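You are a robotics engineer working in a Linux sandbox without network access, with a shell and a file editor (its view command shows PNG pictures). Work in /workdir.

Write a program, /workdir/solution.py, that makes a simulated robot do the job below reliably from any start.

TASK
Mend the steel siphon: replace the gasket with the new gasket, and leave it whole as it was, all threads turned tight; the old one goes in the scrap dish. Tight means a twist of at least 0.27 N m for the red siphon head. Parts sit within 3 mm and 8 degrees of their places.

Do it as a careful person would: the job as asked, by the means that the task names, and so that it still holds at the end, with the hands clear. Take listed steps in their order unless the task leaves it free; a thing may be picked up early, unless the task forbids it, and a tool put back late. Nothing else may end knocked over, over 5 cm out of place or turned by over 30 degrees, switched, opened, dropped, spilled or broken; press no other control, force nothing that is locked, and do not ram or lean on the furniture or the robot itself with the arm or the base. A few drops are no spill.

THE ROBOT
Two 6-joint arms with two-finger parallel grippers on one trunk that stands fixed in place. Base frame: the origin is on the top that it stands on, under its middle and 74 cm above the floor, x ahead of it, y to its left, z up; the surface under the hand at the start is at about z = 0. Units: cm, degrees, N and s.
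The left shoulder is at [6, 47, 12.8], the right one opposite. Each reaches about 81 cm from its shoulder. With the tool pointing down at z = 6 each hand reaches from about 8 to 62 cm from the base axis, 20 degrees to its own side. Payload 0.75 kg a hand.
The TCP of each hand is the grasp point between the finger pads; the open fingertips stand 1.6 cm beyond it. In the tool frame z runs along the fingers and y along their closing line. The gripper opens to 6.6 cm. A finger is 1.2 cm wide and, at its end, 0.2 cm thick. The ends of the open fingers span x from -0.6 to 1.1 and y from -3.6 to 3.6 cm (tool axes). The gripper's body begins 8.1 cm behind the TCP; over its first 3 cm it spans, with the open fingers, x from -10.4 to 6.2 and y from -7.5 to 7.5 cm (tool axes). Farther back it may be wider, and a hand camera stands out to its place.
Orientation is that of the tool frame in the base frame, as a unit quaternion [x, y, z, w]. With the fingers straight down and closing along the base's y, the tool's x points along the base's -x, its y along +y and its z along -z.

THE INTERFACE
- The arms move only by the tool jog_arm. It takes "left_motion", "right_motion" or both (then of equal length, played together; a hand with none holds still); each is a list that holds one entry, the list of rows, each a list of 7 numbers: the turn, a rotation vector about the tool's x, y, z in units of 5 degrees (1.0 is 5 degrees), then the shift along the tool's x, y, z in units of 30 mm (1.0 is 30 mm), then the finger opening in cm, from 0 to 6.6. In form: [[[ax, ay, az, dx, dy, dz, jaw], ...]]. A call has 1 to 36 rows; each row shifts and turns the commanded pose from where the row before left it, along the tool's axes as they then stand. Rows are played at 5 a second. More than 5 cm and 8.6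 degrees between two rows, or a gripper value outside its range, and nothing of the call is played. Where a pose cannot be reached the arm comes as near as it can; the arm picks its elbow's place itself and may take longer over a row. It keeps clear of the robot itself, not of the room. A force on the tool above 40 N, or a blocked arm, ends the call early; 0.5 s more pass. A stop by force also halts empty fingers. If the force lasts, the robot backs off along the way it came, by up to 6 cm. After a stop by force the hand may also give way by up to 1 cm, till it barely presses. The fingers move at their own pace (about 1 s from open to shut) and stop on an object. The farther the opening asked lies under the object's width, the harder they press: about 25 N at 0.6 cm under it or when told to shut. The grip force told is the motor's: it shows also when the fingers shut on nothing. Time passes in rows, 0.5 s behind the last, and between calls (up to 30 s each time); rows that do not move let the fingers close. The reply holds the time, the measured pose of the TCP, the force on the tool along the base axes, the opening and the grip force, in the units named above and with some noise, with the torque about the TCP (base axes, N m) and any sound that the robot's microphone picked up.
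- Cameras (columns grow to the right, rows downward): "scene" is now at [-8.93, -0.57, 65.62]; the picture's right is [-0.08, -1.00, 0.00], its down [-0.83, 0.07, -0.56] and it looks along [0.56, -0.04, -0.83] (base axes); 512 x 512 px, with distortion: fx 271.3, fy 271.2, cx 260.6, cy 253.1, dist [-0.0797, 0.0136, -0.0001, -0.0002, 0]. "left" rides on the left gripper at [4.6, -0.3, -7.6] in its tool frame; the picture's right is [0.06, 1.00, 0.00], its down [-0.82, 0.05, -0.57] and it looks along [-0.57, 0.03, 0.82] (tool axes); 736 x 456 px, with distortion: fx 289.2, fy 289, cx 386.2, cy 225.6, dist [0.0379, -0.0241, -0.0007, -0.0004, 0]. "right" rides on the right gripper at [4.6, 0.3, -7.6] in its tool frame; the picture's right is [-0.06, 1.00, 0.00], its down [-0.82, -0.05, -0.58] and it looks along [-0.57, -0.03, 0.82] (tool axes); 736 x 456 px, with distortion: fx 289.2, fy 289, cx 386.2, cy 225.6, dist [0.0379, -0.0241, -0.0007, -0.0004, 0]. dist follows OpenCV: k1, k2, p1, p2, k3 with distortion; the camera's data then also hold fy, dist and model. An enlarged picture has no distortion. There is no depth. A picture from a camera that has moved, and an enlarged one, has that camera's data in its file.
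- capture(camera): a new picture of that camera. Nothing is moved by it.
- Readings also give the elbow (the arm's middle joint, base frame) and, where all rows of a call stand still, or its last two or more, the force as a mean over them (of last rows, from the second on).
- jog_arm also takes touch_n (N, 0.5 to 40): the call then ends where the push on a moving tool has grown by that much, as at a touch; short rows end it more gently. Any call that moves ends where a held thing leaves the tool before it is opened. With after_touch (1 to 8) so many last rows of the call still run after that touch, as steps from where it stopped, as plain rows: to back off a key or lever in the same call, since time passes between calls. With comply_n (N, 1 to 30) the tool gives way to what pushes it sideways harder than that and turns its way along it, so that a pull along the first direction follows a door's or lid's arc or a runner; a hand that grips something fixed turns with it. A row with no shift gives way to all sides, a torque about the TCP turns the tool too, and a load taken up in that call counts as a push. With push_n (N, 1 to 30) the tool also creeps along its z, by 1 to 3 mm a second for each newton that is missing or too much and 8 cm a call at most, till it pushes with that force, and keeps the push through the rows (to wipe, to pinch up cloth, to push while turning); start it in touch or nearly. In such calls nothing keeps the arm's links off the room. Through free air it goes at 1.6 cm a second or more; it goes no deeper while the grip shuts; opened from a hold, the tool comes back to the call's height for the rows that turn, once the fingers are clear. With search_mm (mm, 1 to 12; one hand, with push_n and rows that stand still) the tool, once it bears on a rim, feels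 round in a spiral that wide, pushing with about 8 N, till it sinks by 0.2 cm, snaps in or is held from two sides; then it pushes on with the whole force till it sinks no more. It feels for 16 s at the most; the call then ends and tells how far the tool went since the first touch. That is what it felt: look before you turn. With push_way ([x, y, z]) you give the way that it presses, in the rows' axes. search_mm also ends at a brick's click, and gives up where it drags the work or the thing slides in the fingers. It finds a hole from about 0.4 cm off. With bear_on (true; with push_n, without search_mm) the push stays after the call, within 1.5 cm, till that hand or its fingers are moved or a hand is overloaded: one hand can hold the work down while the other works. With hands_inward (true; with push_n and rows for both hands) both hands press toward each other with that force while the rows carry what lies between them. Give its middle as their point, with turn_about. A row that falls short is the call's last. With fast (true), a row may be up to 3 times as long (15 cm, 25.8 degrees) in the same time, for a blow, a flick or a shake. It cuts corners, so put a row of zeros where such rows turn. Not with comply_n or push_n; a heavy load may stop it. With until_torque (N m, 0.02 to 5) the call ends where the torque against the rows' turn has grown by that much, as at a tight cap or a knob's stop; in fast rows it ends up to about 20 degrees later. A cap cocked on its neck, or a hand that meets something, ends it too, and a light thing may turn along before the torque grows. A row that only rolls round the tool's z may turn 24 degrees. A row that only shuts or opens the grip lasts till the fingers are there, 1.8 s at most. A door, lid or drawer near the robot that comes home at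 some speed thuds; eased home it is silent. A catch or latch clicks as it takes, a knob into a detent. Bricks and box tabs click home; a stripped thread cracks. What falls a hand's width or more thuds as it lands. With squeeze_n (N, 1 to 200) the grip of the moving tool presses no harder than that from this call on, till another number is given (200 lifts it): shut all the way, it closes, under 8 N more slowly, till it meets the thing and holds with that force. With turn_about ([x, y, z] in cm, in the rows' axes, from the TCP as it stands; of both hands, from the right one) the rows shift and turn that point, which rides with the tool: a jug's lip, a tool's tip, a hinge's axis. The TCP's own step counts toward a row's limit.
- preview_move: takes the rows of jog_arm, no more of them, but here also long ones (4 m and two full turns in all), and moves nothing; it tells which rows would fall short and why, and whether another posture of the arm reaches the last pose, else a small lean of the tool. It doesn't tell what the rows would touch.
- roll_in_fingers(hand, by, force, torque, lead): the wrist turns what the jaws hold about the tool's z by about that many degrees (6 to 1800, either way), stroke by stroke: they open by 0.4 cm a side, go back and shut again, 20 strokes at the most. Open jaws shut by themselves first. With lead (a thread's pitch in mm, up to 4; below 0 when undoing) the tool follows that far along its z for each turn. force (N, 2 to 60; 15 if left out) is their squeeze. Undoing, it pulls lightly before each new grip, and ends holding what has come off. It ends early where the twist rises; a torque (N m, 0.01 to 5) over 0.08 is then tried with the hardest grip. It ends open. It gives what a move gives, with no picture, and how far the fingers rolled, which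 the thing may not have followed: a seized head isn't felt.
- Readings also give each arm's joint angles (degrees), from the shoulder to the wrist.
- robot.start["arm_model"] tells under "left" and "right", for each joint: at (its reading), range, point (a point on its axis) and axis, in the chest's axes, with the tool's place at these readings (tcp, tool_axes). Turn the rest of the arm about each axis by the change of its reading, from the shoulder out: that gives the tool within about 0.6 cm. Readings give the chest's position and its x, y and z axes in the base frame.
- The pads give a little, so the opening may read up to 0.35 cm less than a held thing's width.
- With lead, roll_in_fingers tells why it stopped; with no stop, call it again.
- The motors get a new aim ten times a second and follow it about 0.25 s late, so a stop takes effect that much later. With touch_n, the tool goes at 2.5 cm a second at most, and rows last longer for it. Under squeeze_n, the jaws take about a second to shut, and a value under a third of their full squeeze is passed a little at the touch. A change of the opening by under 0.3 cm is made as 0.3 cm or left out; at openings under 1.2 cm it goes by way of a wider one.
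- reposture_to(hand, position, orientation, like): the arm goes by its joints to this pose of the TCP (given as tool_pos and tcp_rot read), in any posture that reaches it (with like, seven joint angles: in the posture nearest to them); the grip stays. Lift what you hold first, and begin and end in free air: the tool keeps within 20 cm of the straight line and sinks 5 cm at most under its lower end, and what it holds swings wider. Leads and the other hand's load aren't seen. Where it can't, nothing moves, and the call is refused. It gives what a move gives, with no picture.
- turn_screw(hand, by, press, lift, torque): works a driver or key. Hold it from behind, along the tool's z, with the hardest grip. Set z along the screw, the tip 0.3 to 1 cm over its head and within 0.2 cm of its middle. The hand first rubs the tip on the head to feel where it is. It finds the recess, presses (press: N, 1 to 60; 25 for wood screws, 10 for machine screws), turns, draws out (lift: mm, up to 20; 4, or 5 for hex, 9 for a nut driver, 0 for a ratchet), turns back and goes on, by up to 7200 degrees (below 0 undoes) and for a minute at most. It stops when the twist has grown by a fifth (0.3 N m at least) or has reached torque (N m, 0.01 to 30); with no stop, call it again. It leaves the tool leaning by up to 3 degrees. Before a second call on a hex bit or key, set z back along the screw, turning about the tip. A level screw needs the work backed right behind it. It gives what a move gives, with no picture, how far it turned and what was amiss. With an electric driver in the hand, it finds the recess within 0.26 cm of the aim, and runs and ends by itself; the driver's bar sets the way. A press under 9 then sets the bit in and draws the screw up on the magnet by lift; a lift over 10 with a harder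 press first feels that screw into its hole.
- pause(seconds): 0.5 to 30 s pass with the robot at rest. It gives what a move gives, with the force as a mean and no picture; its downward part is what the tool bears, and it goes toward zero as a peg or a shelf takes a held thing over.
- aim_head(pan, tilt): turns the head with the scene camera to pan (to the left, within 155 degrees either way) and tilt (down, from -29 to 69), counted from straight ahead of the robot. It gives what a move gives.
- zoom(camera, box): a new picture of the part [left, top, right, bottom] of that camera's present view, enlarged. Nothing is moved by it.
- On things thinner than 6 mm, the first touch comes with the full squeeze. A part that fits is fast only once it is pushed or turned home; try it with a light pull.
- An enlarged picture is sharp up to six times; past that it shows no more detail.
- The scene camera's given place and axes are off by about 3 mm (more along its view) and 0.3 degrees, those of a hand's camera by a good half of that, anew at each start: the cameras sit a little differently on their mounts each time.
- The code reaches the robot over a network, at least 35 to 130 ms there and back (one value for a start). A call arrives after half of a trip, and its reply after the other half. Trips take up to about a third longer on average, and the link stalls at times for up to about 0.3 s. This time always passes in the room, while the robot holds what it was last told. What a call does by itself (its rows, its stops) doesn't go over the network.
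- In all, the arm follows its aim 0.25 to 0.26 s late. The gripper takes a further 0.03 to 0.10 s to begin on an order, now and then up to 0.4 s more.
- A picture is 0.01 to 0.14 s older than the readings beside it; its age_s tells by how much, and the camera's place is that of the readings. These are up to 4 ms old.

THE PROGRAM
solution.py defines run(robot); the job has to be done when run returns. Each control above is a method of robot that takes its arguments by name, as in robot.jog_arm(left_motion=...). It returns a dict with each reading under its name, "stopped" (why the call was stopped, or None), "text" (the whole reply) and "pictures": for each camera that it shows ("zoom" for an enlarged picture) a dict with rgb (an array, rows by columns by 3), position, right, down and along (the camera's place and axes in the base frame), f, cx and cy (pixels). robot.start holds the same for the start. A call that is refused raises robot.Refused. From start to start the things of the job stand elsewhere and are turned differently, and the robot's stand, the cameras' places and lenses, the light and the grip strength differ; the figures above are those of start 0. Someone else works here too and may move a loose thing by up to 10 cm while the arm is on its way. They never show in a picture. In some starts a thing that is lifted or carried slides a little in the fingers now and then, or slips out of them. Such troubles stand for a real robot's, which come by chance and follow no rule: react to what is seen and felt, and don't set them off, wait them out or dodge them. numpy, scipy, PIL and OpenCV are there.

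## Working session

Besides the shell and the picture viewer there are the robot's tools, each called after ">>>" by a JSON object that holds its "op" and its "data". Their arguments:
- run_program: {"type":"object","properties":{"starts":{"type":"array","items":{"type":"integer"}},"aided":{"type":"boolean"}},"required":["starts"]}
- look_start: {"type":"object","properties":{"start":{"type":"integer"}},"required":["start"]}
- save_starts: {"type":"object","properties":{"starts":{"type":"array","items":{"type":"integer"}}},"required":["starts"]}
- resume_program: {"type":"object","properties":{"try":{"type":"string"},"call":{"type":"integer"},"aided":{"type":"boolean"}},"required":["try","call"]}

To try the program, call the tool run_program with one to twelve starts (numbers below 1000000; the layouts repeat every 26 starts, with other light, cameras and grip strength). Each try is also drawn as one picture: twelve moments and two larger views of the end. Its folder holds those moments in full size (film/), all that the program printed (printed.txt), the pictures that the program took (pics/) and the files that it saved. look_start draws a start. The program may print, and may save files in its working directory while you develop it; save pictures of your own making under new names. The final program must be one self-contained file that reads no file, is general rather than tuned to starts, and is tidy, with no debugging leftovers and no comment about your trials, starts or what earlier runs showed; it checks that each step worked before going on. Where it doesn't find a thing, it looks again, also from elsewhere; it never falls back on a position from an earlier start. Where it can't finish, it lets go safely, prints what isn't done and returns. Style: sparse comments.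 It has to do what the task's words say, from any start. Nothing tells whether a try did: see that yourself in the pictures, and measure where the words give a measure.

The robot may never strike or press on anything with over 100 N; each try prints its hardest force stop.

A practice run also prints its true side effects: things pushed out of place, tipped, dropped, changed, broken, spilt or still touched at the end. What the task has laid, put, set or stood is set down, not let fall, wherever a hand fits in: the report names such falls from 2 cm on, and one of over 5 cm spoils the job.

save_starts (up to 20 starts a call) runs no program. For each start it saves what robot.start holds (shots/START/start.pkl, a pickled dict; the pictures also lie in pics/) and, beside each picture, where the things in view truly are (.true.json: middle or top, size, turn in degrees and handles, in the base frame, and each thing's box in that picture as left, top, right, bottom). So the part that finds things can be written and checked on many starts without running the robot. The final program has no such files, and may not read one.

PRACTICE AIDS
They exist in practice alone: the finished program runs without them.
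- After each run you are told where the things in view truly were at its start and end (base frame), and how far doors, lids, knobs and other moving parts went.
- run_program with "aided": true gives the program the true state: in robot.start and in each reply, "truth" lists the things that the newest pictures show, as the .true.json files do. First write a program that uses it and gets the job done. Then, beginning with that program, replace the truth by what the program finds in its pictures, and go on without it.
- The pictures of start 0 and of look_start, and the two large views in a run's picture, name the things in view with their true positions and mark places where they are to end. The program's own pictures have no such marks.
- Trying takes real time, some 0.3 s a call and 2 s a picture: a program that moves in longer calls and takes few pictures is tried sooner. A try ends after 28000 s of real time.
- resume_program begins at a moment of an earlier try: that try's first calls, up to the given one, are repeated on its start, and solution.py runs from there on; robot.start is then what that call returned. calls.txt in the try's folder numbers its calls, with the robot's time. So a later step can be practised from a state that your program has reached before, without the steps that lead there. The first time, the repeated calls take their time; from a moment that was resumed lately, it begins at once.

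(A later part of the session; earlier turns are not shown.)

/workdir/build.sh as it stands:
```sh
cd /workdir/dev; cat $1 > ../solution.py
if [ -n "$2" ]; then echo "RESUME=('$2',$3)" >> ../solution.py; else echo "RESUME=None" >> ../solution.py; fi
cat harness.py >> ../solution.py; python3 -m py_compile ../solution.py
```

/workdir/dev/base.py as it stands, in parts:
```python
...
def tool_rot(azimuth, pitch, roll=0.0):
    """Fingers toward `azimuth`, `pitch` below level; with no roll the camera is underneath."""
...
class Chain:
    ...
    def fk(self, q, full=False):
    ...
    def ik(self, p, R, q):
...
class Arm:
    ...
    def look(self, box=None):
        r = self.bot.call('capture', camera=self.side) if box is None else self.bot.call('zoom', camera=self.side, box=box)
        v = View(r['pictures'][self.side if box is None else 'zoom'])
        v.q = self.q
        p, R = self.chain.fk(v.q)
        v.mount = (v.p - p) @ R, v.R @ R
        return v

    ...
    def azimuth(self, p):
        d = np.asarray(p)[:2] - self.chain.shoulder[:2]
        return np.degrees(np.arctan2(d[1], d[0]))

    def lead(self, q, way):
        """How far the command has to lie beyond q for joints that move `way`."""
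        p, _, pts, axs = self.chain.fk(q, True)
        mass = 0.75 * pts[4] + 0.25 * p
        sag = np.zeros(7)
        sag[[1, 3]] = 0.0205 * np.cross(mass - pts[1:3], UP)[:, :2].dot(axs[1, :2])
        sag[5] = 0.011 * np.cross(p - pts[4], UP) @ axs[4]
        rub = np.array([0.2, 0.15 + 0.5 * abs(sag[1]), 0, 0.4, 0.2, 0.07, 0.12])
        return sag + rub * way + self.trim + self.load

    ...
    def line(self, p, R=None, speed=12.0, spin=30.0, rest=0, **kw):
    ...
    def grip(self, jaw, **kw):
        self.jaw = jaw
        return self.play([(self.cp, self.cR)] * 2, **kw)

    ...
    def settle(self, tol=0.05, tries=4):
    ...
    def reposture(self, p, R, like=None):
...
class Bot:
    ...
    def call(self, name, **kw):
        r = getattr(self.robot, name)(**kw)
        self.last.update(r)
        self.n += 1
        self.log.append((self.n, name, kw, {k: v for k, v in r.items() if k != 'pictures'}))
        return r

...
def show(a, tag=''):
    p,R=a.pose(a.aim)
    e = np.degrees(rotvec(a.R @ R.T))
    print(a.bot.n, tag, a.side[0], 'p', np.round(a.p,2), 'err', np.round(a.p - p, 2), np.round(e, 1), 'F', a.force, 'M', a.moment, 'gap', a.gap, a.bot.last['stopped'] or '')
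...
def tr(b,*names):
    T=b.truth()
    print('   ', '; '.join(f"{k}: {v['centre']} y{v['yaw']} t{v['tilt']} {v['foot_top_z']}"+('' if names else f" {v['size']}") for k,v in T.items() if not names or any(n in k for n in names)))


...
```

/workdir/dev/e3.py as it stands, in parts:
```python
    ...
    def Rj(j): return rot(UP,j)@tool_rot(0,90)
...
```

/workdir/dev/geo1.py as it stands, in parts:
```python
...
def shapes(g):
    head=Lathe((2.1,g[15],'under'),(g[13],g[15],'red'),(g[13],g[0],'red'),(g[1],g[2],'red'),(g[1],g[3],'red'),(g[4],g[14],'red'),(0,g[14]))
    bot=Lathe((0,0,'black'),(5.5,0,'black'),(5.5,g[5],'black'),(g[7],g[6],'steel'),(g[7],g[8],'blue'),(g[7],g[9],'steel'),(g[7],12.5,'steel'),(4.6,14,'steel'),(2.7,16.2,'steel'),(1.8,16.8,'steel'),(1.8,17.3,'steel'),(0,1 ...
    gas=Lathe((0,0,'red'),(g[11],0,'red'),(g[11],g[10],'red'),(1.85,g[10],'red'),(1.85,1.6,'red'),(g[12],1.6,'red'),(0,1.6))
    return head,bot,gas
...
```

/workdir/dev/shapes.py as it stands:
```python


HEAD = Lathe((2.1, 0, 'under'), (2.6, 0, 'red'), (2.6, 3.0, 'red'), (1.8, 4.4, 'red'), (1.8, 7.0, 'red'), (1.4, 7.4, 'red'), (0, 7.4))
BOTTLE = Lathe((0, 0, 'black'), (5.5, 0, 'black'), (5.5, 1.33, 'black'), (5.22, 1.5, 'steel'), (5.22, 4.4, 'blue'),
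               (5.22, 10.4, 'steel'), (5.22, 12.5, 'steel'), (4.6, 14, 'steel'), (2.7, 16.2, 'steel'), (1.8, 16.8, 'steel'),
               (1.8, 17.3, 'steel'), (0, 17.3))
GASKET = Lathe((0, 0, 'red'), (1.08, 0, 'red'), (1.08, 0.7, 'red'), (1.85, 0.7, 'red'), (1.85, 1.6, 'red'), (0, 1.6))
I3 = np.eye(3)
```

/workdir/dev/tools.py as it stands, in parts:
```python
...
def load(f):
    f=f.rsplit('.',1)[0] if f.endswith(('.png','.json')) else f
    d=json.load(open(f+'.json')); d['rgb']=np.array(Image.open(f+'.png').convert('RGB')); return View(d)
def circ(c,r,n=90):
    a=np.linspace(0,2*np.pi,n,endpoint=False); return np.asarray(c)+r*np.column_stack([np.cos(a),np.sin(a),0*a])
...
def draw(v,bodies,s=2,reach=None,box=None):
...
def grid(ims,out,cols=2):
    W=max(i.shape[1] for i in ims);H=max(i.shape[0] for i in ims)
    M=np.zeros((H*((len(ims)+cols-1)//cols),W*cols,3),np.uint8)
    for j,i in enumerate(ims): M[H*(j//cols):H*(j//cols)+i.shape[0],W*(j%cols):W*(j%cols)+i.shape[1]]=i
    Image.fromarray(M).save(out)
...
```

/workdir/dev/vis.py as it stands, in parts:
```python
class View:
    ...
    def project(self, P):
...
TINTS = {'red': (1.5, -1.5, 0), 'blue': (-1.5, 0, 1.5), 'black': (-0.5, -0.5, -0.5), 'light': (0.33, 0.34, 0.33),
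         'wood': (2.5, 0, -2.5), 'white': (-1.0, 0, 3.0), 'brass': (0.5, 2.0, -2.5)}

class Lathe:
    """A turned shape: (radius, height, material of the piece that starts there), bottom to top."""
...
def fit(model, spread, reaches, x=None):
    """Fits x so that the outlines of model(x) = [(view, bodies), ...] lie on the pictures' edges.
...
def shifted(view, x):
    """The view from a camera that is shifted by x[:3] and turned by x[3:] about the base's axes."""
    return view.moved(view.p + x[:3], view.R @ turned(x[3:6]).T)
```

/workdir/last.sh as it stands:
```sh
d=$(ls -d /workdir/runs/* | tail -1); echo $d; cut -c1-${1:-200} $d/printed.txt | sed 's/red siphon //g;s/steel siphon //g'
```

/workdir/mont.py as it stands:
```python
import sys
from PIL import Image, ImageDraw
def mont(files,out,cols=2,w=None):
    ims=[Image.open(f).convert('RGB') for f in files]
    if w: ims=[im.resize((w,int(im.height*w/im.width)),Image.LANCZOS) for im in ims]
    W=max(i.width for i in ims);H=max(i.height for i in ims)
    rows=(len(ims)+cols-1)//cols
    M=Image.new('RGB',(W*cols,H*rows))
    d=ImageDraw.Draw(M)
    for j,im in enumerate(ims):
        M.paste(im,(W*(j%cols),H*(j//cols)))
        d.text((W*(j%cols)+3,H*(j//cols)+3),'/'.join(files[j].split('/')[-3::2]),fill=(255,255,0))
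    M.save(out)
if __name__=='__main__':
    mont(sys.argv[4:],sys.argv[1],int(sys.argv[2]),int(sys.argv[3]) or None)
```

View /tmp/m.png

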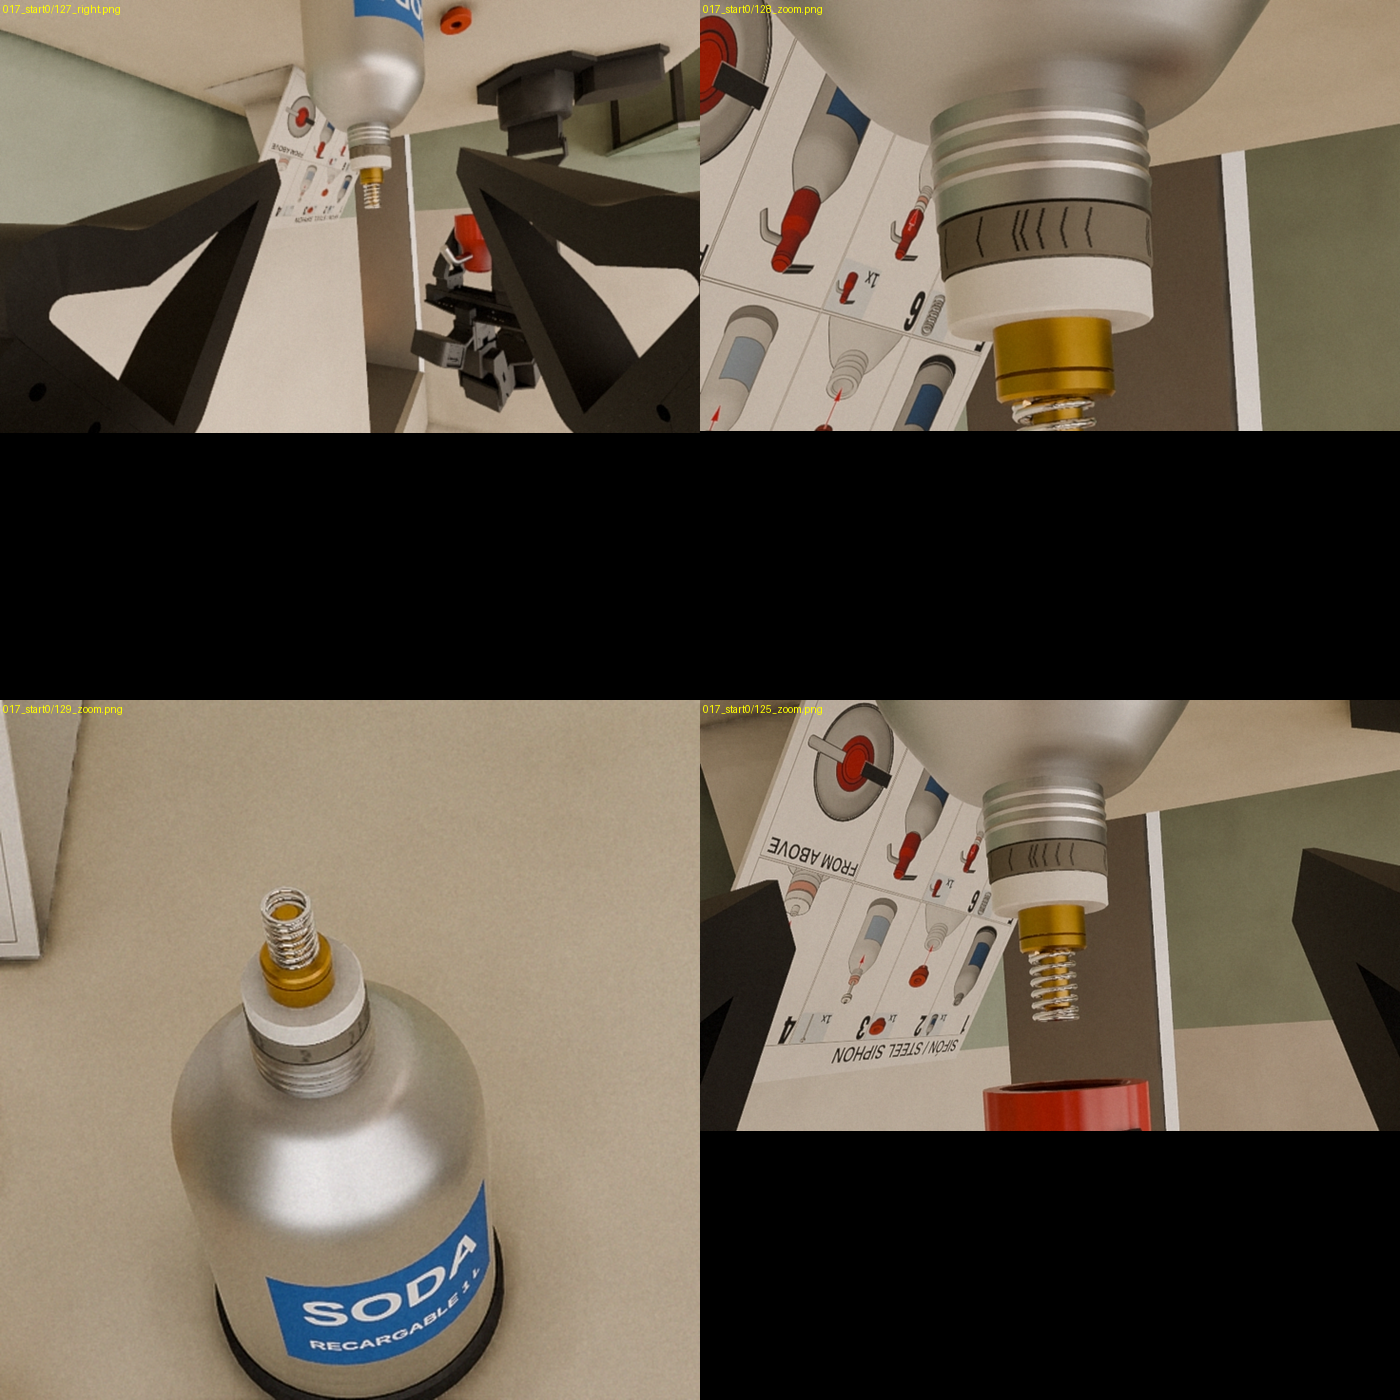

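```bash
cd /workdir
cat > /tmp/a.py <<'E'
exec(open('/workdir/dev/tools.py').read())
s=pickle.load(open('/workdir/shots/0/start.pkl','rb'))
for side in ('left','right'):
    c=Chain(s['arm_model'][side],np.array(s['chest position']))
    print(side,c.limits.tolist())
    p,R,pts,axs=c.fk(np.zeros(7),True); print(p,R.round(2).tolist()); print(pts.round(1).tolist()); print(axs.round(2).tolist())
c=Chain(s['arm_model']['right'],np.array(s['chest position']))
for B in ([20.6,0],[30.6,10]):
  az=np.degrees(np.arctan2(B[1]+47,B[0]-6))
  for pitch in (-10,0,10,20,35,50):
    out=[]
    for z in (20,28,37):
        q,e=c.ik(np.array([*B,z]),tool_rot(az,pitch),np.array([az,10,0,60,0,20,0.]))
        out.append((q[[1,3,4,5,6]].round().astype(int).tolist(),round(e,1)))
    print(B,pitch,out)
E
python3 /tmp/a.py; python3 - <<'E'
import json,glob
for i in range(26):
    f=sorted(glob.glob(f'/workdir/shots/{i}/**/*scene*.true.json',recursive=True))[0]
    d=json.load(open(f)); d=d if isinstance(d,list) else d.get('things',d)
    T={t['name']:t for t in d if 'centre' in t}
    g=lambda n:(T[n]['centre'][:2],T[n]['yaw']) if n in T else None
    print(i,g('steel siphon bottle')[0],'gasket',g('new gasket') and g('new gasket')[0],'dish',g('scrap dish'),'leaf',g('leaflet'))
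E
```

```text
left [[-175.0, 175.0], [-104.0, 70.0], [0.0, 0.0], [2.0, 178.0], [-175.0, 175.0], [-105.0, 126.0], [-175.0, 175.0]]
[11.936 46.995 92.77 ] [[1.0, 0.0, -0.0], [-0.0, 1.0, 0.0], [0.0, -0.0, 1.0]]
[[6.0, 47.0, 8.0], [6.0, 47.0, 12.8], [11.9, 47.0, 42.8], [11.9, 47.0, 62.8], [11.9, 47.0, 72.8], [11.9, 47.0, 83.3]]
[[0.0, 0.0, -1.0], [0.0, 1.0, 0.0], [0.0, 1.0, -0.0], [0.0, 0.0, -1.0], [0.0, 1.0, -0.0], [0.0, -0.0, -1.0]]
right [[-175.0, 175.0], [-104.0, 70.0], [0.0, 0.0], [2.0, 178.0], [-175.0, 175.0], [-105.0, 126.0], [-175.0, 175.0]]
[ 11.925 -46.999  92.759] [[1.0, -0.0, -0.0], [0.0, 1.0, -0.0], [0.0, 0.0, 1.0]]
[[6.0, -47.0, 8.0], [6.0, -47.0, 12.8], [11.9, -47.0, 42.8], [11.9, -47.0, 62.8], [11.9, -47.0, 72.8], [11.9, -47.0, 83.3]]
[[0.0, 0.0, 1.0], [-0.0, 1.0, 0.0], [-0.0, 1.0, 0.0], [-0.0, 0.0, 1.0], [-0.0, 1.0, -0.0], [-0.0, -0.0, 1.0]]
[20.6, 0] -10 [([12, 132, 0, -64, 0], np.float64(0.0)), ([0, 128, 0, -48, 0], np.float64(0.0)), ([-9, 118, 0, -29, 0], np.float64(0.0))]
[20.6, 0] 0 [([6, 132, 0, -47, 0], np.float64(0.0)), ([-5, 125, 0, -30, 0], np.float64(0.0)), ([-11, 114, 0, -12, 0], np.float64(0.0))]
[20.6, 0] 10 [([1, 129, 0, -30, 0], np.float64(0.0)), ([-8, 121, 0, -13, 0], np.float64(0.0)), ([-12, 107, 0, 5, 0], np.float64(0.0))]
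[20.6, 0] 20 [([-2, 124, 0, -12, 0], np.float64(0.0)), ([-8, 115, 0, 4, -1], np.float64(0.0)), ([-10, 99, 0, 21, 0], np.float64(0.0))]
[20.6, 0] 35 [([-2, 114, 0, 13, 0], np.float64(0.0)), ([-5, 103, 0, 28, 0], np.float64(0.0)), ([-5, 85, 0, 45, 0], np.float64(0.0))]
[20.6, 0] 50 [([3, 101, 0, 36, 0], np.float64(0.0)), ([1, 88, 0, 51, 0], np.float64(0.0)), ([4, 66, 0, 70, 0], np.float64(0.0))]
[30.6, 10] -10 [([29, 102, 0, -51, 0], np.float64(0.0)), ([20, 98, 0, -38, 0], np.float64(0.0)), ([14, 89, 0, -23, 0], np.float64(0.0))]
[30.6, 10] 0 [([24, 102, 0, -36, 0], np.float64(0.0)), ([17, 96, 0, -23, 0], np.float64(0.0)), ([13, 85, 0, -7, 0], np.float64(0.0))]
[30.6, 10] 10 [([21, 99, 0, -20, 0], np.float64(0.0)), ([15, 91, 0, -7, 0], np.float64(0.0)), ([13, 78, 0, 10, 0], np.float64(0.0))]
[30.6, 10] 20 [([20, 94, 0, -4, 0], np.float64(0.0)), ([16, 85, 0, 10, 0], np.float64(0.0)), ([15, 68, 0, 27, 0], np.float64(0.0))]
[30.6, 10] 35 [([22, 82, 0, 21, 0], np.float64(0.0)), ([20, 69, 0, 36, 0], np.float64(0.0)), ([24, 45, 0, 56, 0], np.float64(0.0))]
[30.6, 10] 50 [([28, 64, 0, 48, 0], np.float64(0.0)), ([30, 45, 0, 65, 0], np.float64(0.0)), ([45, 2, 0, 93, 0], np.float64(2.6))]
0 [25.6, 5.0] gasket [18.1, 18.8] dish ([19.2, -22.6], -63.0) leaf ([52.9, 38.8], -93.0)
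1 [25.6, 5.0] gasket [6.2, 17.7] dish None leaf None
2 [30.6, 10.0] gasket [17.9, 27.2] dish None leaf ([55.7, 42.3], -84.0)
3 [20.6, 10.0] gasket [4.9, 20.2] dish ([20.2, -22.3], -89.0) leaf ([45.9, 32.8], -100.0)
4 [20.6, 10.0] gasket [29.9, 18.2] dish ([20.6, -22.8], -107.0) leaf ([46.7, 43.7], -92.0)
5 [20.6, 10.0] gasket [9.5, 18.8] dish None leaf ([42.3, 50.6], -90.0)
6 [20.6, 0.0] gasket [10.8, 1.3] dish None leaf ([45.3, 31.0], -100.0)
7 [25.6, 10.0] gasket [21.5, 21.3] dish None leaf ([49.4, 49.3], -86.0)
8 [25.6, 5.0] gasket [24.8, 36.4] dish None leaf ([50.9, 40.4], -81.0)
9 [30.6, 10.0] gasket [14.3, 20.9] dish None leaf None
10 [30.6, 10.0] gasket [10.0, 25.7] dish None leaf None
11 [30.6, 10.0] gasket [14.1, 22.3] dish None leaf ([54.6, 51.5], -91.0)
12 [20.6, 5.0] gasket [18.8, 15.5] dish None leaf ([43.2, 38.6], -85.0)
13 [30.6, 10.0] gasket [20.0, 22.1] dish None leaf ([57.7, 38.5], -83.0)
14 [20.6, 5.0] gasket [14.8, 25.0] dish None leaf ([44.4, 33.8], -96.0)
15 [25.6, 10.0] gasket [5.9, 31.3] dish None leaf ([50.7, 40.0], -96.0)
16 [25.6, 10.0] gasket [10.7, 16.9] dish None leaf ([51.7, 40.2], -90.0)
17 [20.6, 10.0] gasket [16.7, 20.1] dish None leaf ([44.0, 34.6], -94.0)
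18 [20.6, 0.0] gasket [7.5, 27.5] dish ([23.1, -21.0], -54.0) leaf ([41.8, 30.2], -89.0)
19 [30.6, 5.0] gasket [21.7, 18.1] dish None leaf None
20 [20.6, 10.0] gasket [6.9, 22.4] dish None leaf ([45.3, 37.8], -101.0)
21 [25.6, 5.0] gasket [20.4, 39.0] dish ([31.8, -18.0], -72.0) leaf ([54.6, 40.4], -92.0)
22 [25.6, 5.0] gasket [25.1, 16.3] dish ([23.4, -13.5], -52.0) leaf None
23 [20.6, 10.0] gasket [-0.1, 28.3] dish None leaf ([45.9, 39.2], -82.0)
24 [20.6, 10.0] gasket [14.5, 28.5] dish ([25.5, -19.9], -86.0) leaf ([45.0, 38.0], -99.0)
25 [20.6, 10.0] gasket [7.8, 17.0] dish None leaf ([46.5, 34.9], -98.0)
```

```bash
cd /workdir; cat > /tmp/a.py <<'E'
exec(open('/workdir/dev/tools.py').read())
s=pickle.load(open('/workdir/shots/0/start.pkl','rb'))
c=Chain(s['arm_model']['right'],np.array(s['chest position']))
for B in ([20.6,0],[30.6,10]):
  az=np.degrees(np.arctan2(B[1]+47,B[0]-6))
  for da in (15,25):
   for pitch in (10,20,30):
    out=[]
    q=np.array([az-10,10,0,100,-90,30,-90.])
    for z in (20,28,37):
        q,e=c.ik(np.array([*B,z]),tool_rot(az+da,pitch,180),q)
        out.append((q[[0,1,3,4,5,6]].round().astype(int).tolist(),float(round(e,1))))
    print(B,da,pitch,out)
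# stack profile from the side view
exec(open('/workdir/dev/shapes.py').read())
v=load('/workdir/runs/017_start0/pics/125_zoom.png'); print(v.f,v.c,v.w,v.h)
im=cv2.resize(v.rgb[::-1,::-1],None,fx=2,fy=2,interpolation=cv2.INTER_CUBIC)
Image.fromarray(im[:, 300:1200]).save('/tmp/m.png')
E
python3 /tmp/a.py
```

```text
[20.6, 0] 15 10 [([62, 2, 134, -175, 43, 26], 18.6), ([61, -7, 130, -175, 34, 43], 23.2), ([57, -12, 124, -175, 31, 65], 30.7)]
[20.6, 0] 15 20 [([64, 0, 122, -66, -25, -125], 0.0), ([64, -6, 113, -103, -23, -85], 0.0), ([64, -8, 98, -133, -31, -51], 0.0)]
[20.6, 0] 15 30 [([65, 0, 116, -108, -21, -83], 0.0), ([65, -5, 105, -136, -29, -52], 0.0), ([65, -6, 88, -150, -43, -34], 0.0)]
[20.6, 0] 25 10 [([54, 3, 140, -175, 56, 30], 27.4), ([52, -6, 138, -175, 51, 44], 31.1), ([48, -13, 133, -175, 50, 59], 36.2)]
[20.6, 0] 25 20 [([59, 3, 118, -81, -37, -116], 0.0), ([59, -3, 109, -102, -37, -90], 0.0), ([59, -5, 94, -121, -44, -66], 0.0)]
[20.6, 0] 25 30 [([60, 2, 113, -107, -33, -90], 0.0), ([60, -2, 102, -126, -40, -68], 0.0), ([60, -3, 85, -138, -52, -50], 0.0)]
[30.6, 10] 15 10 [([59, 23, 104, -175, 33, 34], 19.2), ([58, 16, 100, -175, 27, 51], 24.3), ([55, 12, 94, -175, 26, 73], 32.1)]
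[30.6, 10] 15 20 [([60, 22, 91, -86, -20, -102], 0.0), ([60, 17, 82, -120, -23, -66], 0.0), ([60, 17, 65, -143, -35, -39], 0.0)]
[30.6, 10] 15 30 [([61, 22, 84, -130, -23, -59], 0.0), ([61, 19, 73, -147, -34, -39], 0.0), ([61, 22, 51, -157, -51, -26], 0.0)]
[30.6, 10] 25 10 [([53, 24, 109, -175, 47, 39], 26.8), ([52, 17, 106, -175, 43, 51], 30.3), ([49, 12, 101, -175, 42, 66], 35.2)]
[30.6, 10] 25 20 [([57, 24, 87, -94, -33, -98], 0.0), ([57, 20, 77, -114, -36, -75], 0.0), ([57, 21, 59, -131, -45, -52], 0.0)]
[30.6, 10] 25 30 [([58, 25, 80, -122, -35, -71], 0.0), ([58, 22, 68, -136, -44, -54], 0.0), ([58, 26, 44, -146, -59, -38], 0.0)]
[825.5 825.5] [357.  356.2] 736 454
```

```bash
cd /workdir; sed -i 's/        sag\[5\] = 0.011 \* np.cross(p - pts\[4\], UP) @ axs\[4\]/        sag[4:6] = 0.011 * axs[3:5] @ np.cross(p - pts[4], UP)/' dev/base.py; grep -n "sag\[4" dev/base.py
cp dev/e3.py dev/e5.py; cat >> dev/e5.py <<'E'
    H=np.array([10,33,0.])
    L.line(H+[0,0,28],Rj(0)); L.line(H+[0,0,6],Rj(0)); 
    for z in (4,3.3,2.9,2.5,2.2):
        L.line(H+[0,0,z],speed=3,rest=1); show(L,'down'); tr(b,'head')
    L.grip(6.6); L.line(H+[0,0,20]); L.look(); tr(b,'head')
    al=L.azimuth(B)
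    L.reposture(B-tool_rot(al,0)[:,2]*14+[0,0,22],tool_rot(al,35)); L.look(); show(L)
    Rt=tool_rot(az+25,15,180); d=Rt[:,2]
    Rr.reposture(B-d*8+[0,0,22],Rt,like=[58,10,0,100,-80,-35,-110]); Rr.line(B-d*6+[0,0,21],Rt); Rr.settle(); show(Rr); print(Rr.joints)
    Rr.look(); Rr.look([286,130,486,330]); L.look(); L.look([300,90,480,270]); b.call('zoom',camera='scene',box=[180,200,280,300])
    print('MARK',b.n)
E
./build.sh "base.py vis.py shapes.py e5.py" 017_start0 100
```

```text
124:        sag[4:6] = 0.011 * axs[3:5] @ np.cross(p - pts[4], UP)bash: ./build.sh: Permission denied
```

>>> {"op": "resume_program", "data": {"try": "017_start0", "call": 100, "aided": true}}

```text
start 0: the program ran to its end; ended at 215 s after 26 calls; force stops 0; side effects: none; picture: runs/018_start0/film.png
truly, at the start (base frame, cm): new gasket middle [18.1, 18.8, 0.8], turned 129.0 degrees; red siphon head middle [25.6, 4.5, 21.1], turned -90.0 degrees; scrap dish top [19.2, -22.6, 0.4], turned -63.0 degrees; steel siphon bottle middle [25.6, 5.0, 9.3], turned -90.0 degrees; tube stand middle [30.6, 25.0, 3.8], turned -90.0 degrees; leaflet middle [52.9, 38.8, 13.3], turned -93.0 degrees; scrap dish middle [19.2, -22.6, 1.3], turned -63.0 degrees
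truly, at the end (base frame, cm): new gasket middle [18.1, 18.8, 0.8], turned 129.0 degrees; white dip tube middle [25.2, 4.7, 12.8], turned -67.0 degrees; brass valve middle [25.2, 4.7, 21.9], turned -66.0 degrees; valve spring middle [25.2, 4.7, 22.7], turned -66.0 degrees; red siphon head middle [3.3, 21.5, 2.3], turned -75.0 degrees; gasket middle [25.2, 4.7, 18.6], turned -66.0 degrees; scrap dish top [19.2, -22.6, 0.4], turned -63.0 degrees; steel siphon bottle middle [25.2, 4.7, 9.3], turned -66.0 degrees; scrap dish middle [19.2, -22.6, 1.3], turned -63.0 degrees; tube stand middle [30.6, 25.0, 3.8], turned -90.0 degrees; leaflet middle [52.9, 38.8, 13.3], turned -93.0 degrees
.0 0
94 -45 Mz -0.08 Fz -3.6 z 20.82 gap 0.0 head -75.0 [-2.8, 7.3] 101 bottle [25.2, 4.7, 9.3] -66.0 0
95 -30 Mz -0.07 Fz -0.6 z 20.85 gap 0.0 head -75.0 [-2.8, 7.3] 101 bottle [25.2, 4.7, 9.3] -66.0 0
96 0 Mz -0.09 Fz -0.1 z 20.93 gap 0.0 head -75.0 [-2.8, 7.3] 101 bottle [25.2, 4.7, 9.3] -66.0 0
97 45 Mz -0.11 Fz 0.0 z 20.96 gap 0.0 head -75.0 [-2.8, 7.3] 101 bottle [25.2, 4.7, 9.3] -66.0 0
98 90 Mz -0.61 Fz -0.2 z 20.97 gap 0.0 head -75.0 [-2.8, 7.3] 101 bottle [25.2, 4.7, 9.3] -66.0 0
    TEXT ['left hand out of reach, approached as far as the arm can: row 10 (row 10: joint 6 at its end (1 is at the shoulder); short by 0.1 cm and 3.0 degrees)']
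99 up Mz -0.65 Fz -4.0 z 21.42 gap 0.0 head -75.0 [-2.8, 7.3] 101 bottle [25.2, 4.7, 9.3] -66.0 0
101 up Mz -0.64 Fz -6.0 z 23.76 gap 0.0 head -75.0 [-2.8, 7.3] 101 bottle [25.2, 4.7, 9.3] -66.0 0
103 up Mz -0.71 Fz -4.9 z 25.81 gap 0.0 head -75.0 [-2.8, 7.3] 101 bottle [25.2, 4.7, 9.3] -66.0 0
105 up Mz -0.72 Fz -5.2 z 27.81 gap 0.0 head -75.0 [-2.8, 7.3] 101 bottle [25.2, 4.7, 9.3] -66.0 0
    new gasket: [18.1, 18.8, 0.8] y129.0 t0 [0.0, 1.6] [3.7, 3.7, 1.6]; white dip tube: [25.2, 4.7, 12.8] y-67.0 t0 [4.4, 21.1] [3.6, 3.6, 16.7]; brass valve: [25.2, 4.7, 21.9] y-66.0 t0 [20.3, 23.5] [2.1, 2.1, 3.2]; valve spring: [25.2, 4.7, 22.7] y-66.0 t0 [21.6, 23.8] [1.5, 1.5, 2.2]; red siphon head: [3.3, 21.5, 2.3] y-75.0 t101 [-2.8, 7.3] [13.0, 5.2, 7.6]; gasket: [25.2, 4.7, 18.6] y-66.0 t0 [17.8, 19.4] [3.7, 3.7, 1.6]; steel siphon bottle: [25.2, 4.7, 9.3] y-66.0 t0 [0.0, 18.5] [11.0, 11.0, 18.5]; scrap dish: [19.2, -22.6, 1.3] y-63.0 t0 [0.0, 2.5] [13.0, 10.0, 2.5]; tube stand: [30.6, 25.0, 3.8] y-90.0 t0 [0.0, 7.5] [9.0, 9.0, 7.5]; leaflet: [52.9, 38.8, 13.3] y-93.0 t0 [0.0, 26.5] [42.0, 19.3, 26.5]
MARK 107
    new gasket: [18.1, 18.8, 0.8] y129.0 t0 [0.0, 1.6] [3.7, 3.7, 1.6]; white dip tube: [25.2, 4.7, 12.8] y-67.0 t0 [4.4, 21.1] [3.6, 3.6, 16.7]; brass valve: [25.2, 4.7, 21.9] y-66.0 t0 [20.3, 23.5] [2.1, 2.1, 3.2]; valve spring: [25.2, 4.7, 22.7] y-66.0 t0 [21.6, 23.8] [1.5, 1.5, 2.2]; red siphon head: [3.3, 21.5, 2.3] y-75.0 t101 [-2.8, 7.3] [13.0, 5.2, 7.6]; gasket: [25.2, 4.7, 18.6] y-66.0 t0 [17.8, 19.4] [3.7, 3.7, 1.6]; steel siphon bottle: [25.2, 4.7, 9.3] y-66.0 t0 [0.0, 18.5] [11.0, 11.0, 18.5]; scrap dish: [19.2, -22.6, 1.3] y-63.0 t0 [0.0, 2.5] [13.0, 10.0, 2.5]; tube stand: [30.6, 25.0, 3.8] y-90.0 t0 [0.0, 7.5] [9.0, 9.0, 7.5]; leaflet: [52.9, 38.8, 13.3]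 y-93.0 t0 [0.0, 26.5] [42.0, 19.3, 26.5]
```

```bash
cd /workdir; chmod +x build.sh last.sh; ./build.sh "base.py vis.py shapes.py e5.py" 017_start0 100 && echo ok
```

```text
ok
```

>>> {"op": "resume_program", "data": {"try": "017_start0", "call": 100, "aided": true}}

```text
start 0: the program ran to its end; ended at 212 s after 26 calls; force stops 0; side effects: none; picture: runs/019_start0/film.png
truly, at the start (base frame, cm): new gasket middle [18.1, 18.8, 0.8], turned 129.0 degrees; red siphon head middle [25.6, 4.5, 21.1], turned -90.0 degrees; scrap dish top [19.2, -22.6, 0.4], turned -63.0 degrees; steel siphon bottle middle [25.6, 5.0, 9.3], turned -90.0 degrees; tube stand middle [30.6, 25.0, 3.8], turned -90.0 degrees; leaflet middle [52.9, 38.8, 13.3], turned -93.0 degrees; scrap dish middle [19.2, -22.6, 1.3], turned -63.0 degrees
truly, at the end (base frame, cm): new gasket middle [18.1, 18.8, 0.8], turned 129.0 degrees; white dip tube middle [25.2, 4.7, 12.8], turned -67.0 degrees; brass valve middle [25.2, 4.7, 21.9], turned -66.0 degrees; valve spring middle [25.2, 4.7, 22.7], turned -66.0 degrees; red siphon head middle [4.7, 21.7, 2.3], turned -55.0 degrees; gasket middle [25.2, 4.7, 18.6], turned -66.0 degrees; scrap dish top [19.2, -22.6, 0.4], turned -63.0 degrees; steel siphon bottle middle [25.2, 4.7, 9.3], turned -66.0 degrees; tube stand middle [30.6, 25.0, 3.8], turned -90.0 degrees; scrap dish middle [19.2, -22.6, 1.3], turned -63.0 degrees; leaflet middle [52.9, 38.8, 13.3], turned -93.0 degrees
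[2.1, 2.1, 3.2]; valve spring: [25.2, 4.7, 22.7] y-66.0 t0 [21.6, 23.8] [1.5, 1.5, 2.2]; red siphon head: [17.5, 20.1, 29.1] y-58.0 t0 [25.3, 33.0] [13.0, 5.2, 7.6]; gasket: [25.2, 4.7, 18.6] y-66.0 t0 [17.8, 19.4] [3.7, 3.7, 1.6]; steel siphon bottle: [25.2, 4.7, 9.3] y-66.0 t0 [0.0, 18.5] [11.0, 11.0, 18.5]; scrap dish: [19.2, -22.6, 1.3] y-63.0 t0 [0.0, 2.5] [13.0, 10.0, 2.5]; tube stand: [30.6, 25.0, 3.8] y-90.0 t0 [0.0, 7.5] [9.0, 9.0, 7.5]; leaflet: [52.9, 38.8, 13.3] y-93.0 t0 [0.0, 26.5] [42.0, 19.3, 26.5]
MARK 100
    new gasket: [18.1, 18.8, 0.8] y129.0 t0 [0.0, 1.6] [3.7, 3.7, 1.6]; white dip tube: [25.2, 4.7, 12.8] y-67.0 t0 [4.4, 21.1] [3.6, 3.6, 16.7]; brass valve: [25.2, 4.7, 21.9] y-66.0 t0 [20.3, 23.5] [2.1, 2.1, 3.2]; valve spring: [25.2, 4.7, 22.7] y-66.0 t0 [21.6, 23.8] [1.5, 1.5, 2.2]; red siphon head: [17.5, 20.2, 29.1] y-58.0 t0 [25.3, 33.0] [13.0, 5.2, 7.6]; gasket: [25.2, 4.7, 18.6] y-66.0 t0 [17.8, 19.4] [3.7, 3.7, 1.6]; steel siphon bottle: [25.2, 4.7, 9.3] y-66.0 t0 [0.0, 18.5] [11.0, 11.0, 18.5]; scrap dish: [19.2, -22.6, 1.3] y-63.0 t0 [0.0, 2.5] [13.0, 10.0, 2.5]; tube stand: [30.6, 25.0, 3.8] y-90.0 t0 [0.0, 7.5] [9.0, 9.0, 7.5]; leaflet: [52.9, 38.8, 13.3] y-93.0 t0 [0.0, 26.5] [42.0, 19.3, 26.5]
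106 down l p [ 9.89 32.75  5.02] err [-0.11 -0.25  1.02] [-0.2  0.4 -0.2] F [-0.4 -1.1  2.8] M [0.09 0.02 0.08] gap 5.13 
    red siphon head: [10.1, 32.3, 6.2] y2.0 t1 [2.3, 10.1]
107 down l p [ 9.89 32.85  4.97] err [-0.11 -0.16  1.67] [-0.1  0.4 -0.2] F [ 0.8 -2.2  1. ] M [ 0.06  0.01 -0.01] gap 5.13 
    red siphon head: [10.1, 32.4, 6.2] y2.0 t1 [2.2, 10.1]
108 down l p [ 9.89 32.86  4.96] err [-0.11 -0.15  2.06] [-0.1  0.4 -0.2] F [ 1.2 -2.6  1.5] M [0.11 0.   0.03] gap 5.13 
    red siphon head: [10.1, 32.4, 6.1] y2.0 t1 [2.2, 10.1]
109 down l p [ 9.89 32.87  4.95] err [-0.11 -0.14  2.45] [-0.1  0.5 -0.2] F [ 0.6 -2.2  0.8] M [0.1  0.02 0.03] gap 5.13 
    red siphon head: [10.0, 32.4, 6.1] y2.0 t1 [2.2, 10.1]
110 down l p [ 9.88 32.89  4.94] err [-0.12 -0.12  2.74] [-0.   0.5 -0.2] F [ 0.2 -2.7  0.5] M [0.08 0.04 0.01] gap 5.13 
    red siphon head: [10.0, 32.4, 6.1] y2.0 t1 [2.2, 10.0]
    red siphon head: [4.7, 21.7, 2.3] y-55.0 t101 [-2.8, 7.3]
115  l p [18.95 17.68 21.26] err [0. 0. 0.] [0. 0. 0.] F [-0.9 -0.8  3. ] M [0.1  0.02 0.01] gap 6.61 
121  r p [25.81 -1.05 22.57] err [0.07 0.03 0.02] [-0.  -0.2 -0. ] F [ 3.3  4.7 -0.8] M [-0.02 -0.04 -0.05] gap 6.61 
[  51.     4.6    0.   115.   -80.1  -41.2 -118.7]
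MARK 126
```

```bash
cd /workdir; ls runs/019_start0/pics; sed -n 101,114p runs/019_start0/calls.txt | cut -c1-200; python3 - <<'E'
import pickle
s,l=pickle.load(open('/workdir/runs/019_start0/log.pkl','rb'))
for i in (102,103,104,105,106,110,111,112):
    r=l[i][2]; print(i+1,l[i][0],r['left_tool_pos'],r['left_joint angles'],[t for t in r['text'].split('\n') if not t.startswith(('left_','right_','chest','head pan','clock'))])
E
```

```text
130_right.json
130_right.png
131_zoom.json
131_zoom.png
132_zoom.json
132_zoom.png
143_left.json
143_left.png
146_left.json
146_left.png
153_right.json
153_right.png
154_zoom.json
154_zoom.png
155_left.json
155_left.png
156_zoom.json
156_zoom.png
157_zoom.json
157_zoom.png
101 188.2 s capture
102 188.3 s zoom
103 188.4 s zoom
104 191.6 s jog_arm
105 194.6 s jog_arm
106 195.7 s jog_arm
107 196.5 s jog_arm
108 197.3 s jog_arm
109 198.1 s jog_arm
110 199.0 s jog_arm
111 200.2 s jog_arm
112 202.8 s jog_arm
113 202.9 s capture
114 205.1 s reposture_toTraceback (most recent call last):
  File "<stdin>", line 4, in <module>
KeyError: 'left_tool_pos'
```

View /workdir/runs/019_start0/film.png

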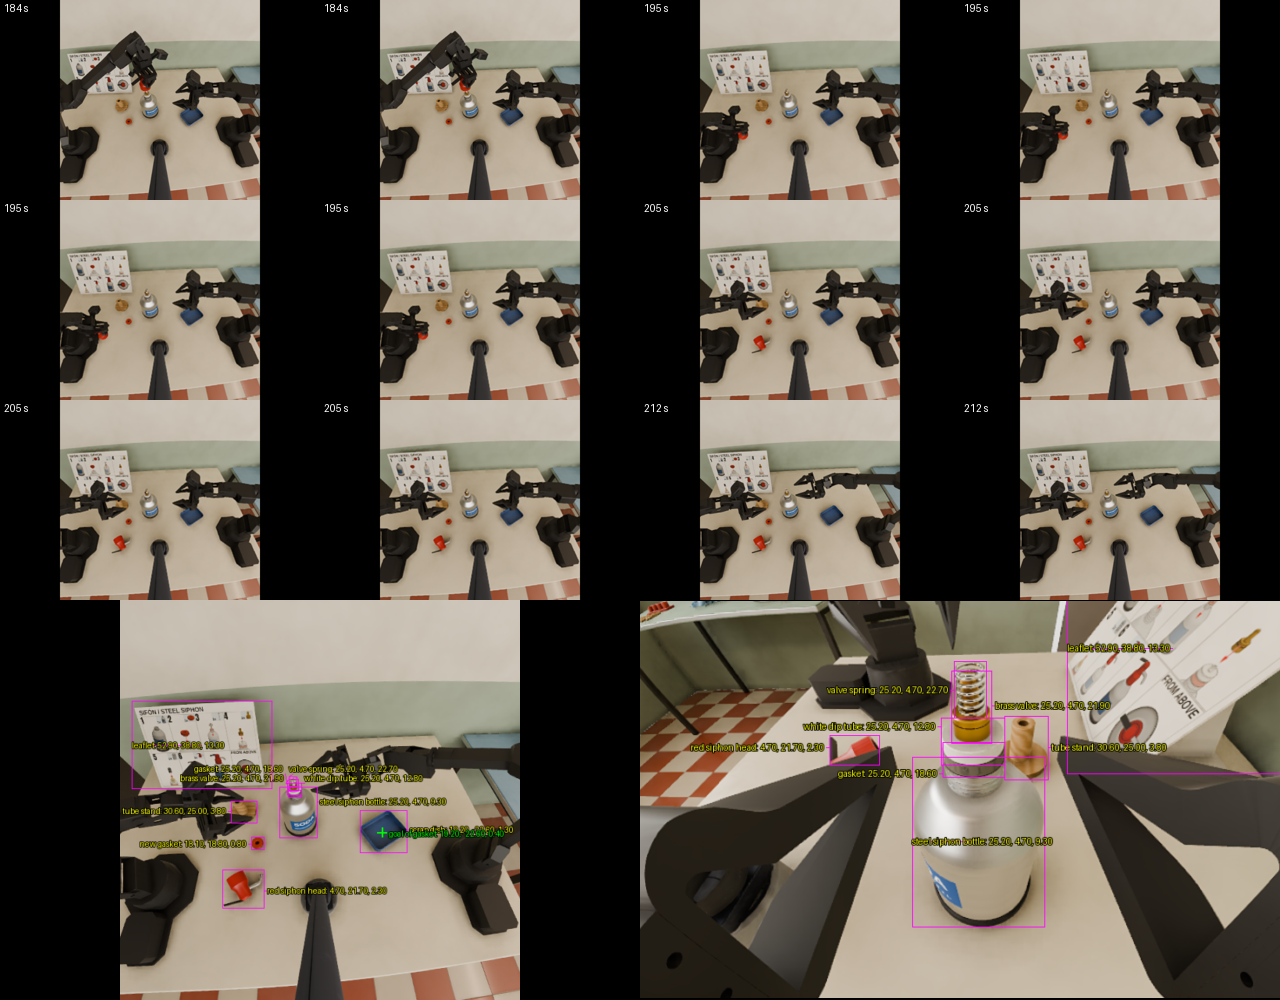

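```bash
cd /workdir; python3 - <<'E'
import pickle
s,l=pickle.load(open('/workdir/runs/019_start0/log.pkl','rb'))
for i in (104,105,106,110,111):
    r=l[i][2]; print(i+1,l[i][0],r['left_tool_pos'],r['left_joint angles'],[t[:330] for t in r['text'].split('\n') if not t.startswith(('left_','right_','chest','head pan','clock'))])
E
python3 mont.py /tmp/m.png 2 736 runs/019_start0/pics/15[3456]_*.png
```

```text
105 jog_arm [9.89, 32.39, 6.45] [73.6, -32.4, 0.0, 152.2, 1.3, 59.8, 69.1] ["left joints allow a turn about the tool's z of: [240.0, -100.0]"]
106 jog_arm [9.95, 32.3, 5.46] [73.4, -30.5, 0.0, 153.2, 1.4, 57.1, 69.1] ["left hand out of reach, approached as far as the arm can: row 3 (row 3: the arm would meet the robot's body; short by 0.3 cm and 0.0 degrees)", "left joints allow a turn about the tool's z of: [0.0, 0.0]"]
107 jog_arm [9.95, 32.39, 5.41] [73.4, -30.5, 0.0, 153.4, 1.4, 57.1, 69.1] ["left hand out of reach, approached as far as the arm can: row 1 (row 1: the arm would meet the robot's body; short by 0.4 cm and 0.0 degrees)", "left joints allow a turn about the tool's z of: [0.0, 0.0]"]
111 jog_arm [10.0, 32.06, 5.44] [73.6, -30.5, 0.0, 153.3, 1.4, 56.2, 69.5] ["left joints allow a turn about the tool's z of: [0.0, 0.0]"]
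112 jog_arm [9.82, 32.87, 23.46] [73.1, -41.3, 0.0, 123.3, 1.3, 97.3, 69.2] ["left joints allow a turn about the tool's z of: [240.0, -100.0]"]
```

View /tmp/m.png

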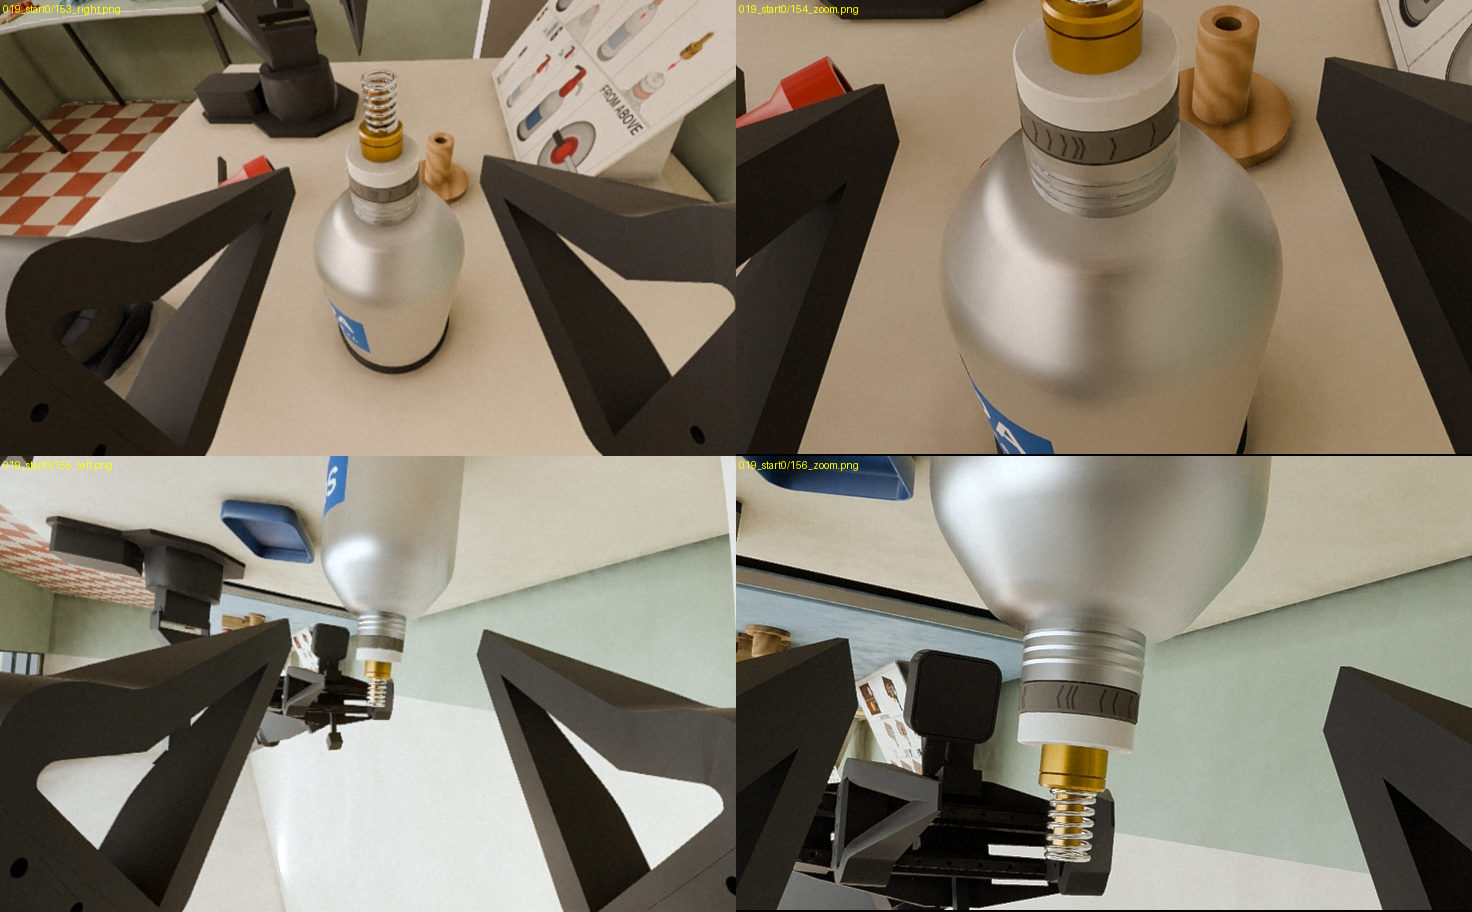

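```bash
cd /workdir
cat > dev/shapes.py <<'E'


HEAD = Lathe((2.1, 0, 'under'), (2.6, 0, 'red'), (2.6, 3.0, 'red'), (1.8, 4.4, 'red'), (1.8, 7.0, 'red'), (1.4, 7.4, 'red'), (0, 7.4))
BOTTLE = Lathe((0, 0, 'black'), (5.5, 0, 'black'), (5.5, 1.33, 'black'), (5.22, 1.5, 'steel'), (5.22, 12.3, 'steel'), (4.9, 13.6, 'steel'),
               (4.0, 14.8, 'steel'), (2.6, 16.0, 'steel'), (1.85, 16.6, 'steel'), (1.85, 18.5, 'steel'), (1.1, 18.5, 'hollow'), (1.1, 16, 'hollow'), (0, 16))
GASKET = Lathe((0, 0, 'red'), (1.08, 0, 'red'), (1.08, 0.7, 'red'), (1.85, 0.7, 'red'), (1.85, 1.6, 'red'), (0, 1.6))
OLD = Lathe((0, 0, 'grey'), (1.08, 0, 'grey'), (1.08, 0.7, 'grey'), (1.85, 0.7, 'grey'), (1.85, 1.6, 'grey'), (0, 1.6))
TUBE = Lathe((0, -15, 'white'), (0.45, -15, 'white'), (0.45, 0, 'white'), (1.8, 0, 'white'), (1.8, 0.9, 'white'), (1.05, 0.9, 'brass'), (1.05, 2.2, 'brass'), (0.5, 2.2, 'coil'),(0.75, 2.21, 'coil'), (0.75, 4.4, 'coil'), (0, 4.4))
I3 = np.eye(3)
E
sed -i "s/^RANK = .*/RANK = ['red', 'blue', 'black', 'brass', 'wood', 'grey', 'white']/; s/'wood': (2.5, 0, -2.5), 'white': (-1.0, 0, 3.0),/'wood': (2.5, 0, -2.5), 'grey': (-0.5, -0.5, -0.5), 'white': (0, 0, 2.0),/" dev/vis.py
cat > /tmp/a.py <<'E'
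exec(open('/workdir/dev/tools.py').read()); exec(open('/workdir/dev/shapes.py').read())
B=np.array([25.2,4.7,0])
bodies=[(BOTTLE,B,I3),(OLD,B+[0,0,17.8],I3),(TUBE,B+[0,0,19.4],I3)]
ims=[]
for f in ('154_zoom','156_zoom','157_zoom','153_right'):
    v=load('/workdir/runs/019_start0/pics/'+f+'.png')
    k=v.f[0]/289
    x,q=fit(lambda x:[(shifted(v,x),bodies)],[.5,.5,.5,2,2,2],[int(r*k) for r in (20,12,8,5,3,2)]+[4])
    print(f,x.round(2),q)
    v=shifted(v,x)
    im=draw(v,bodies,s=1,reach=4)
    for r,z in BOTTLE.rz:
        for u in v.project(circ(B+[0,0,z],r,60)): cv2.circle(im,(int(u[0]),int(u[1])),0,(255,255,0),-1)
    ims.append(im[:456])
grid(ims,'/tmp/m.png')
E
python3 /tmp/a.py
```

```text
154_zoom [-0.39 -0.57 -0.37  4.06  0.56  1.63] 0.8171428571428572
156_zoom [ 0.04  0.11 -0.6  -2.19  2.09  0.56] 0.5647058823529412
157_zoom [0.46 0.07 0.01 0.02 0.53 0.01] 0.7386934673366834
153_right [-0.43  0.14  0.24  0.19  0.75  1.36] 0.7342657342657343
```

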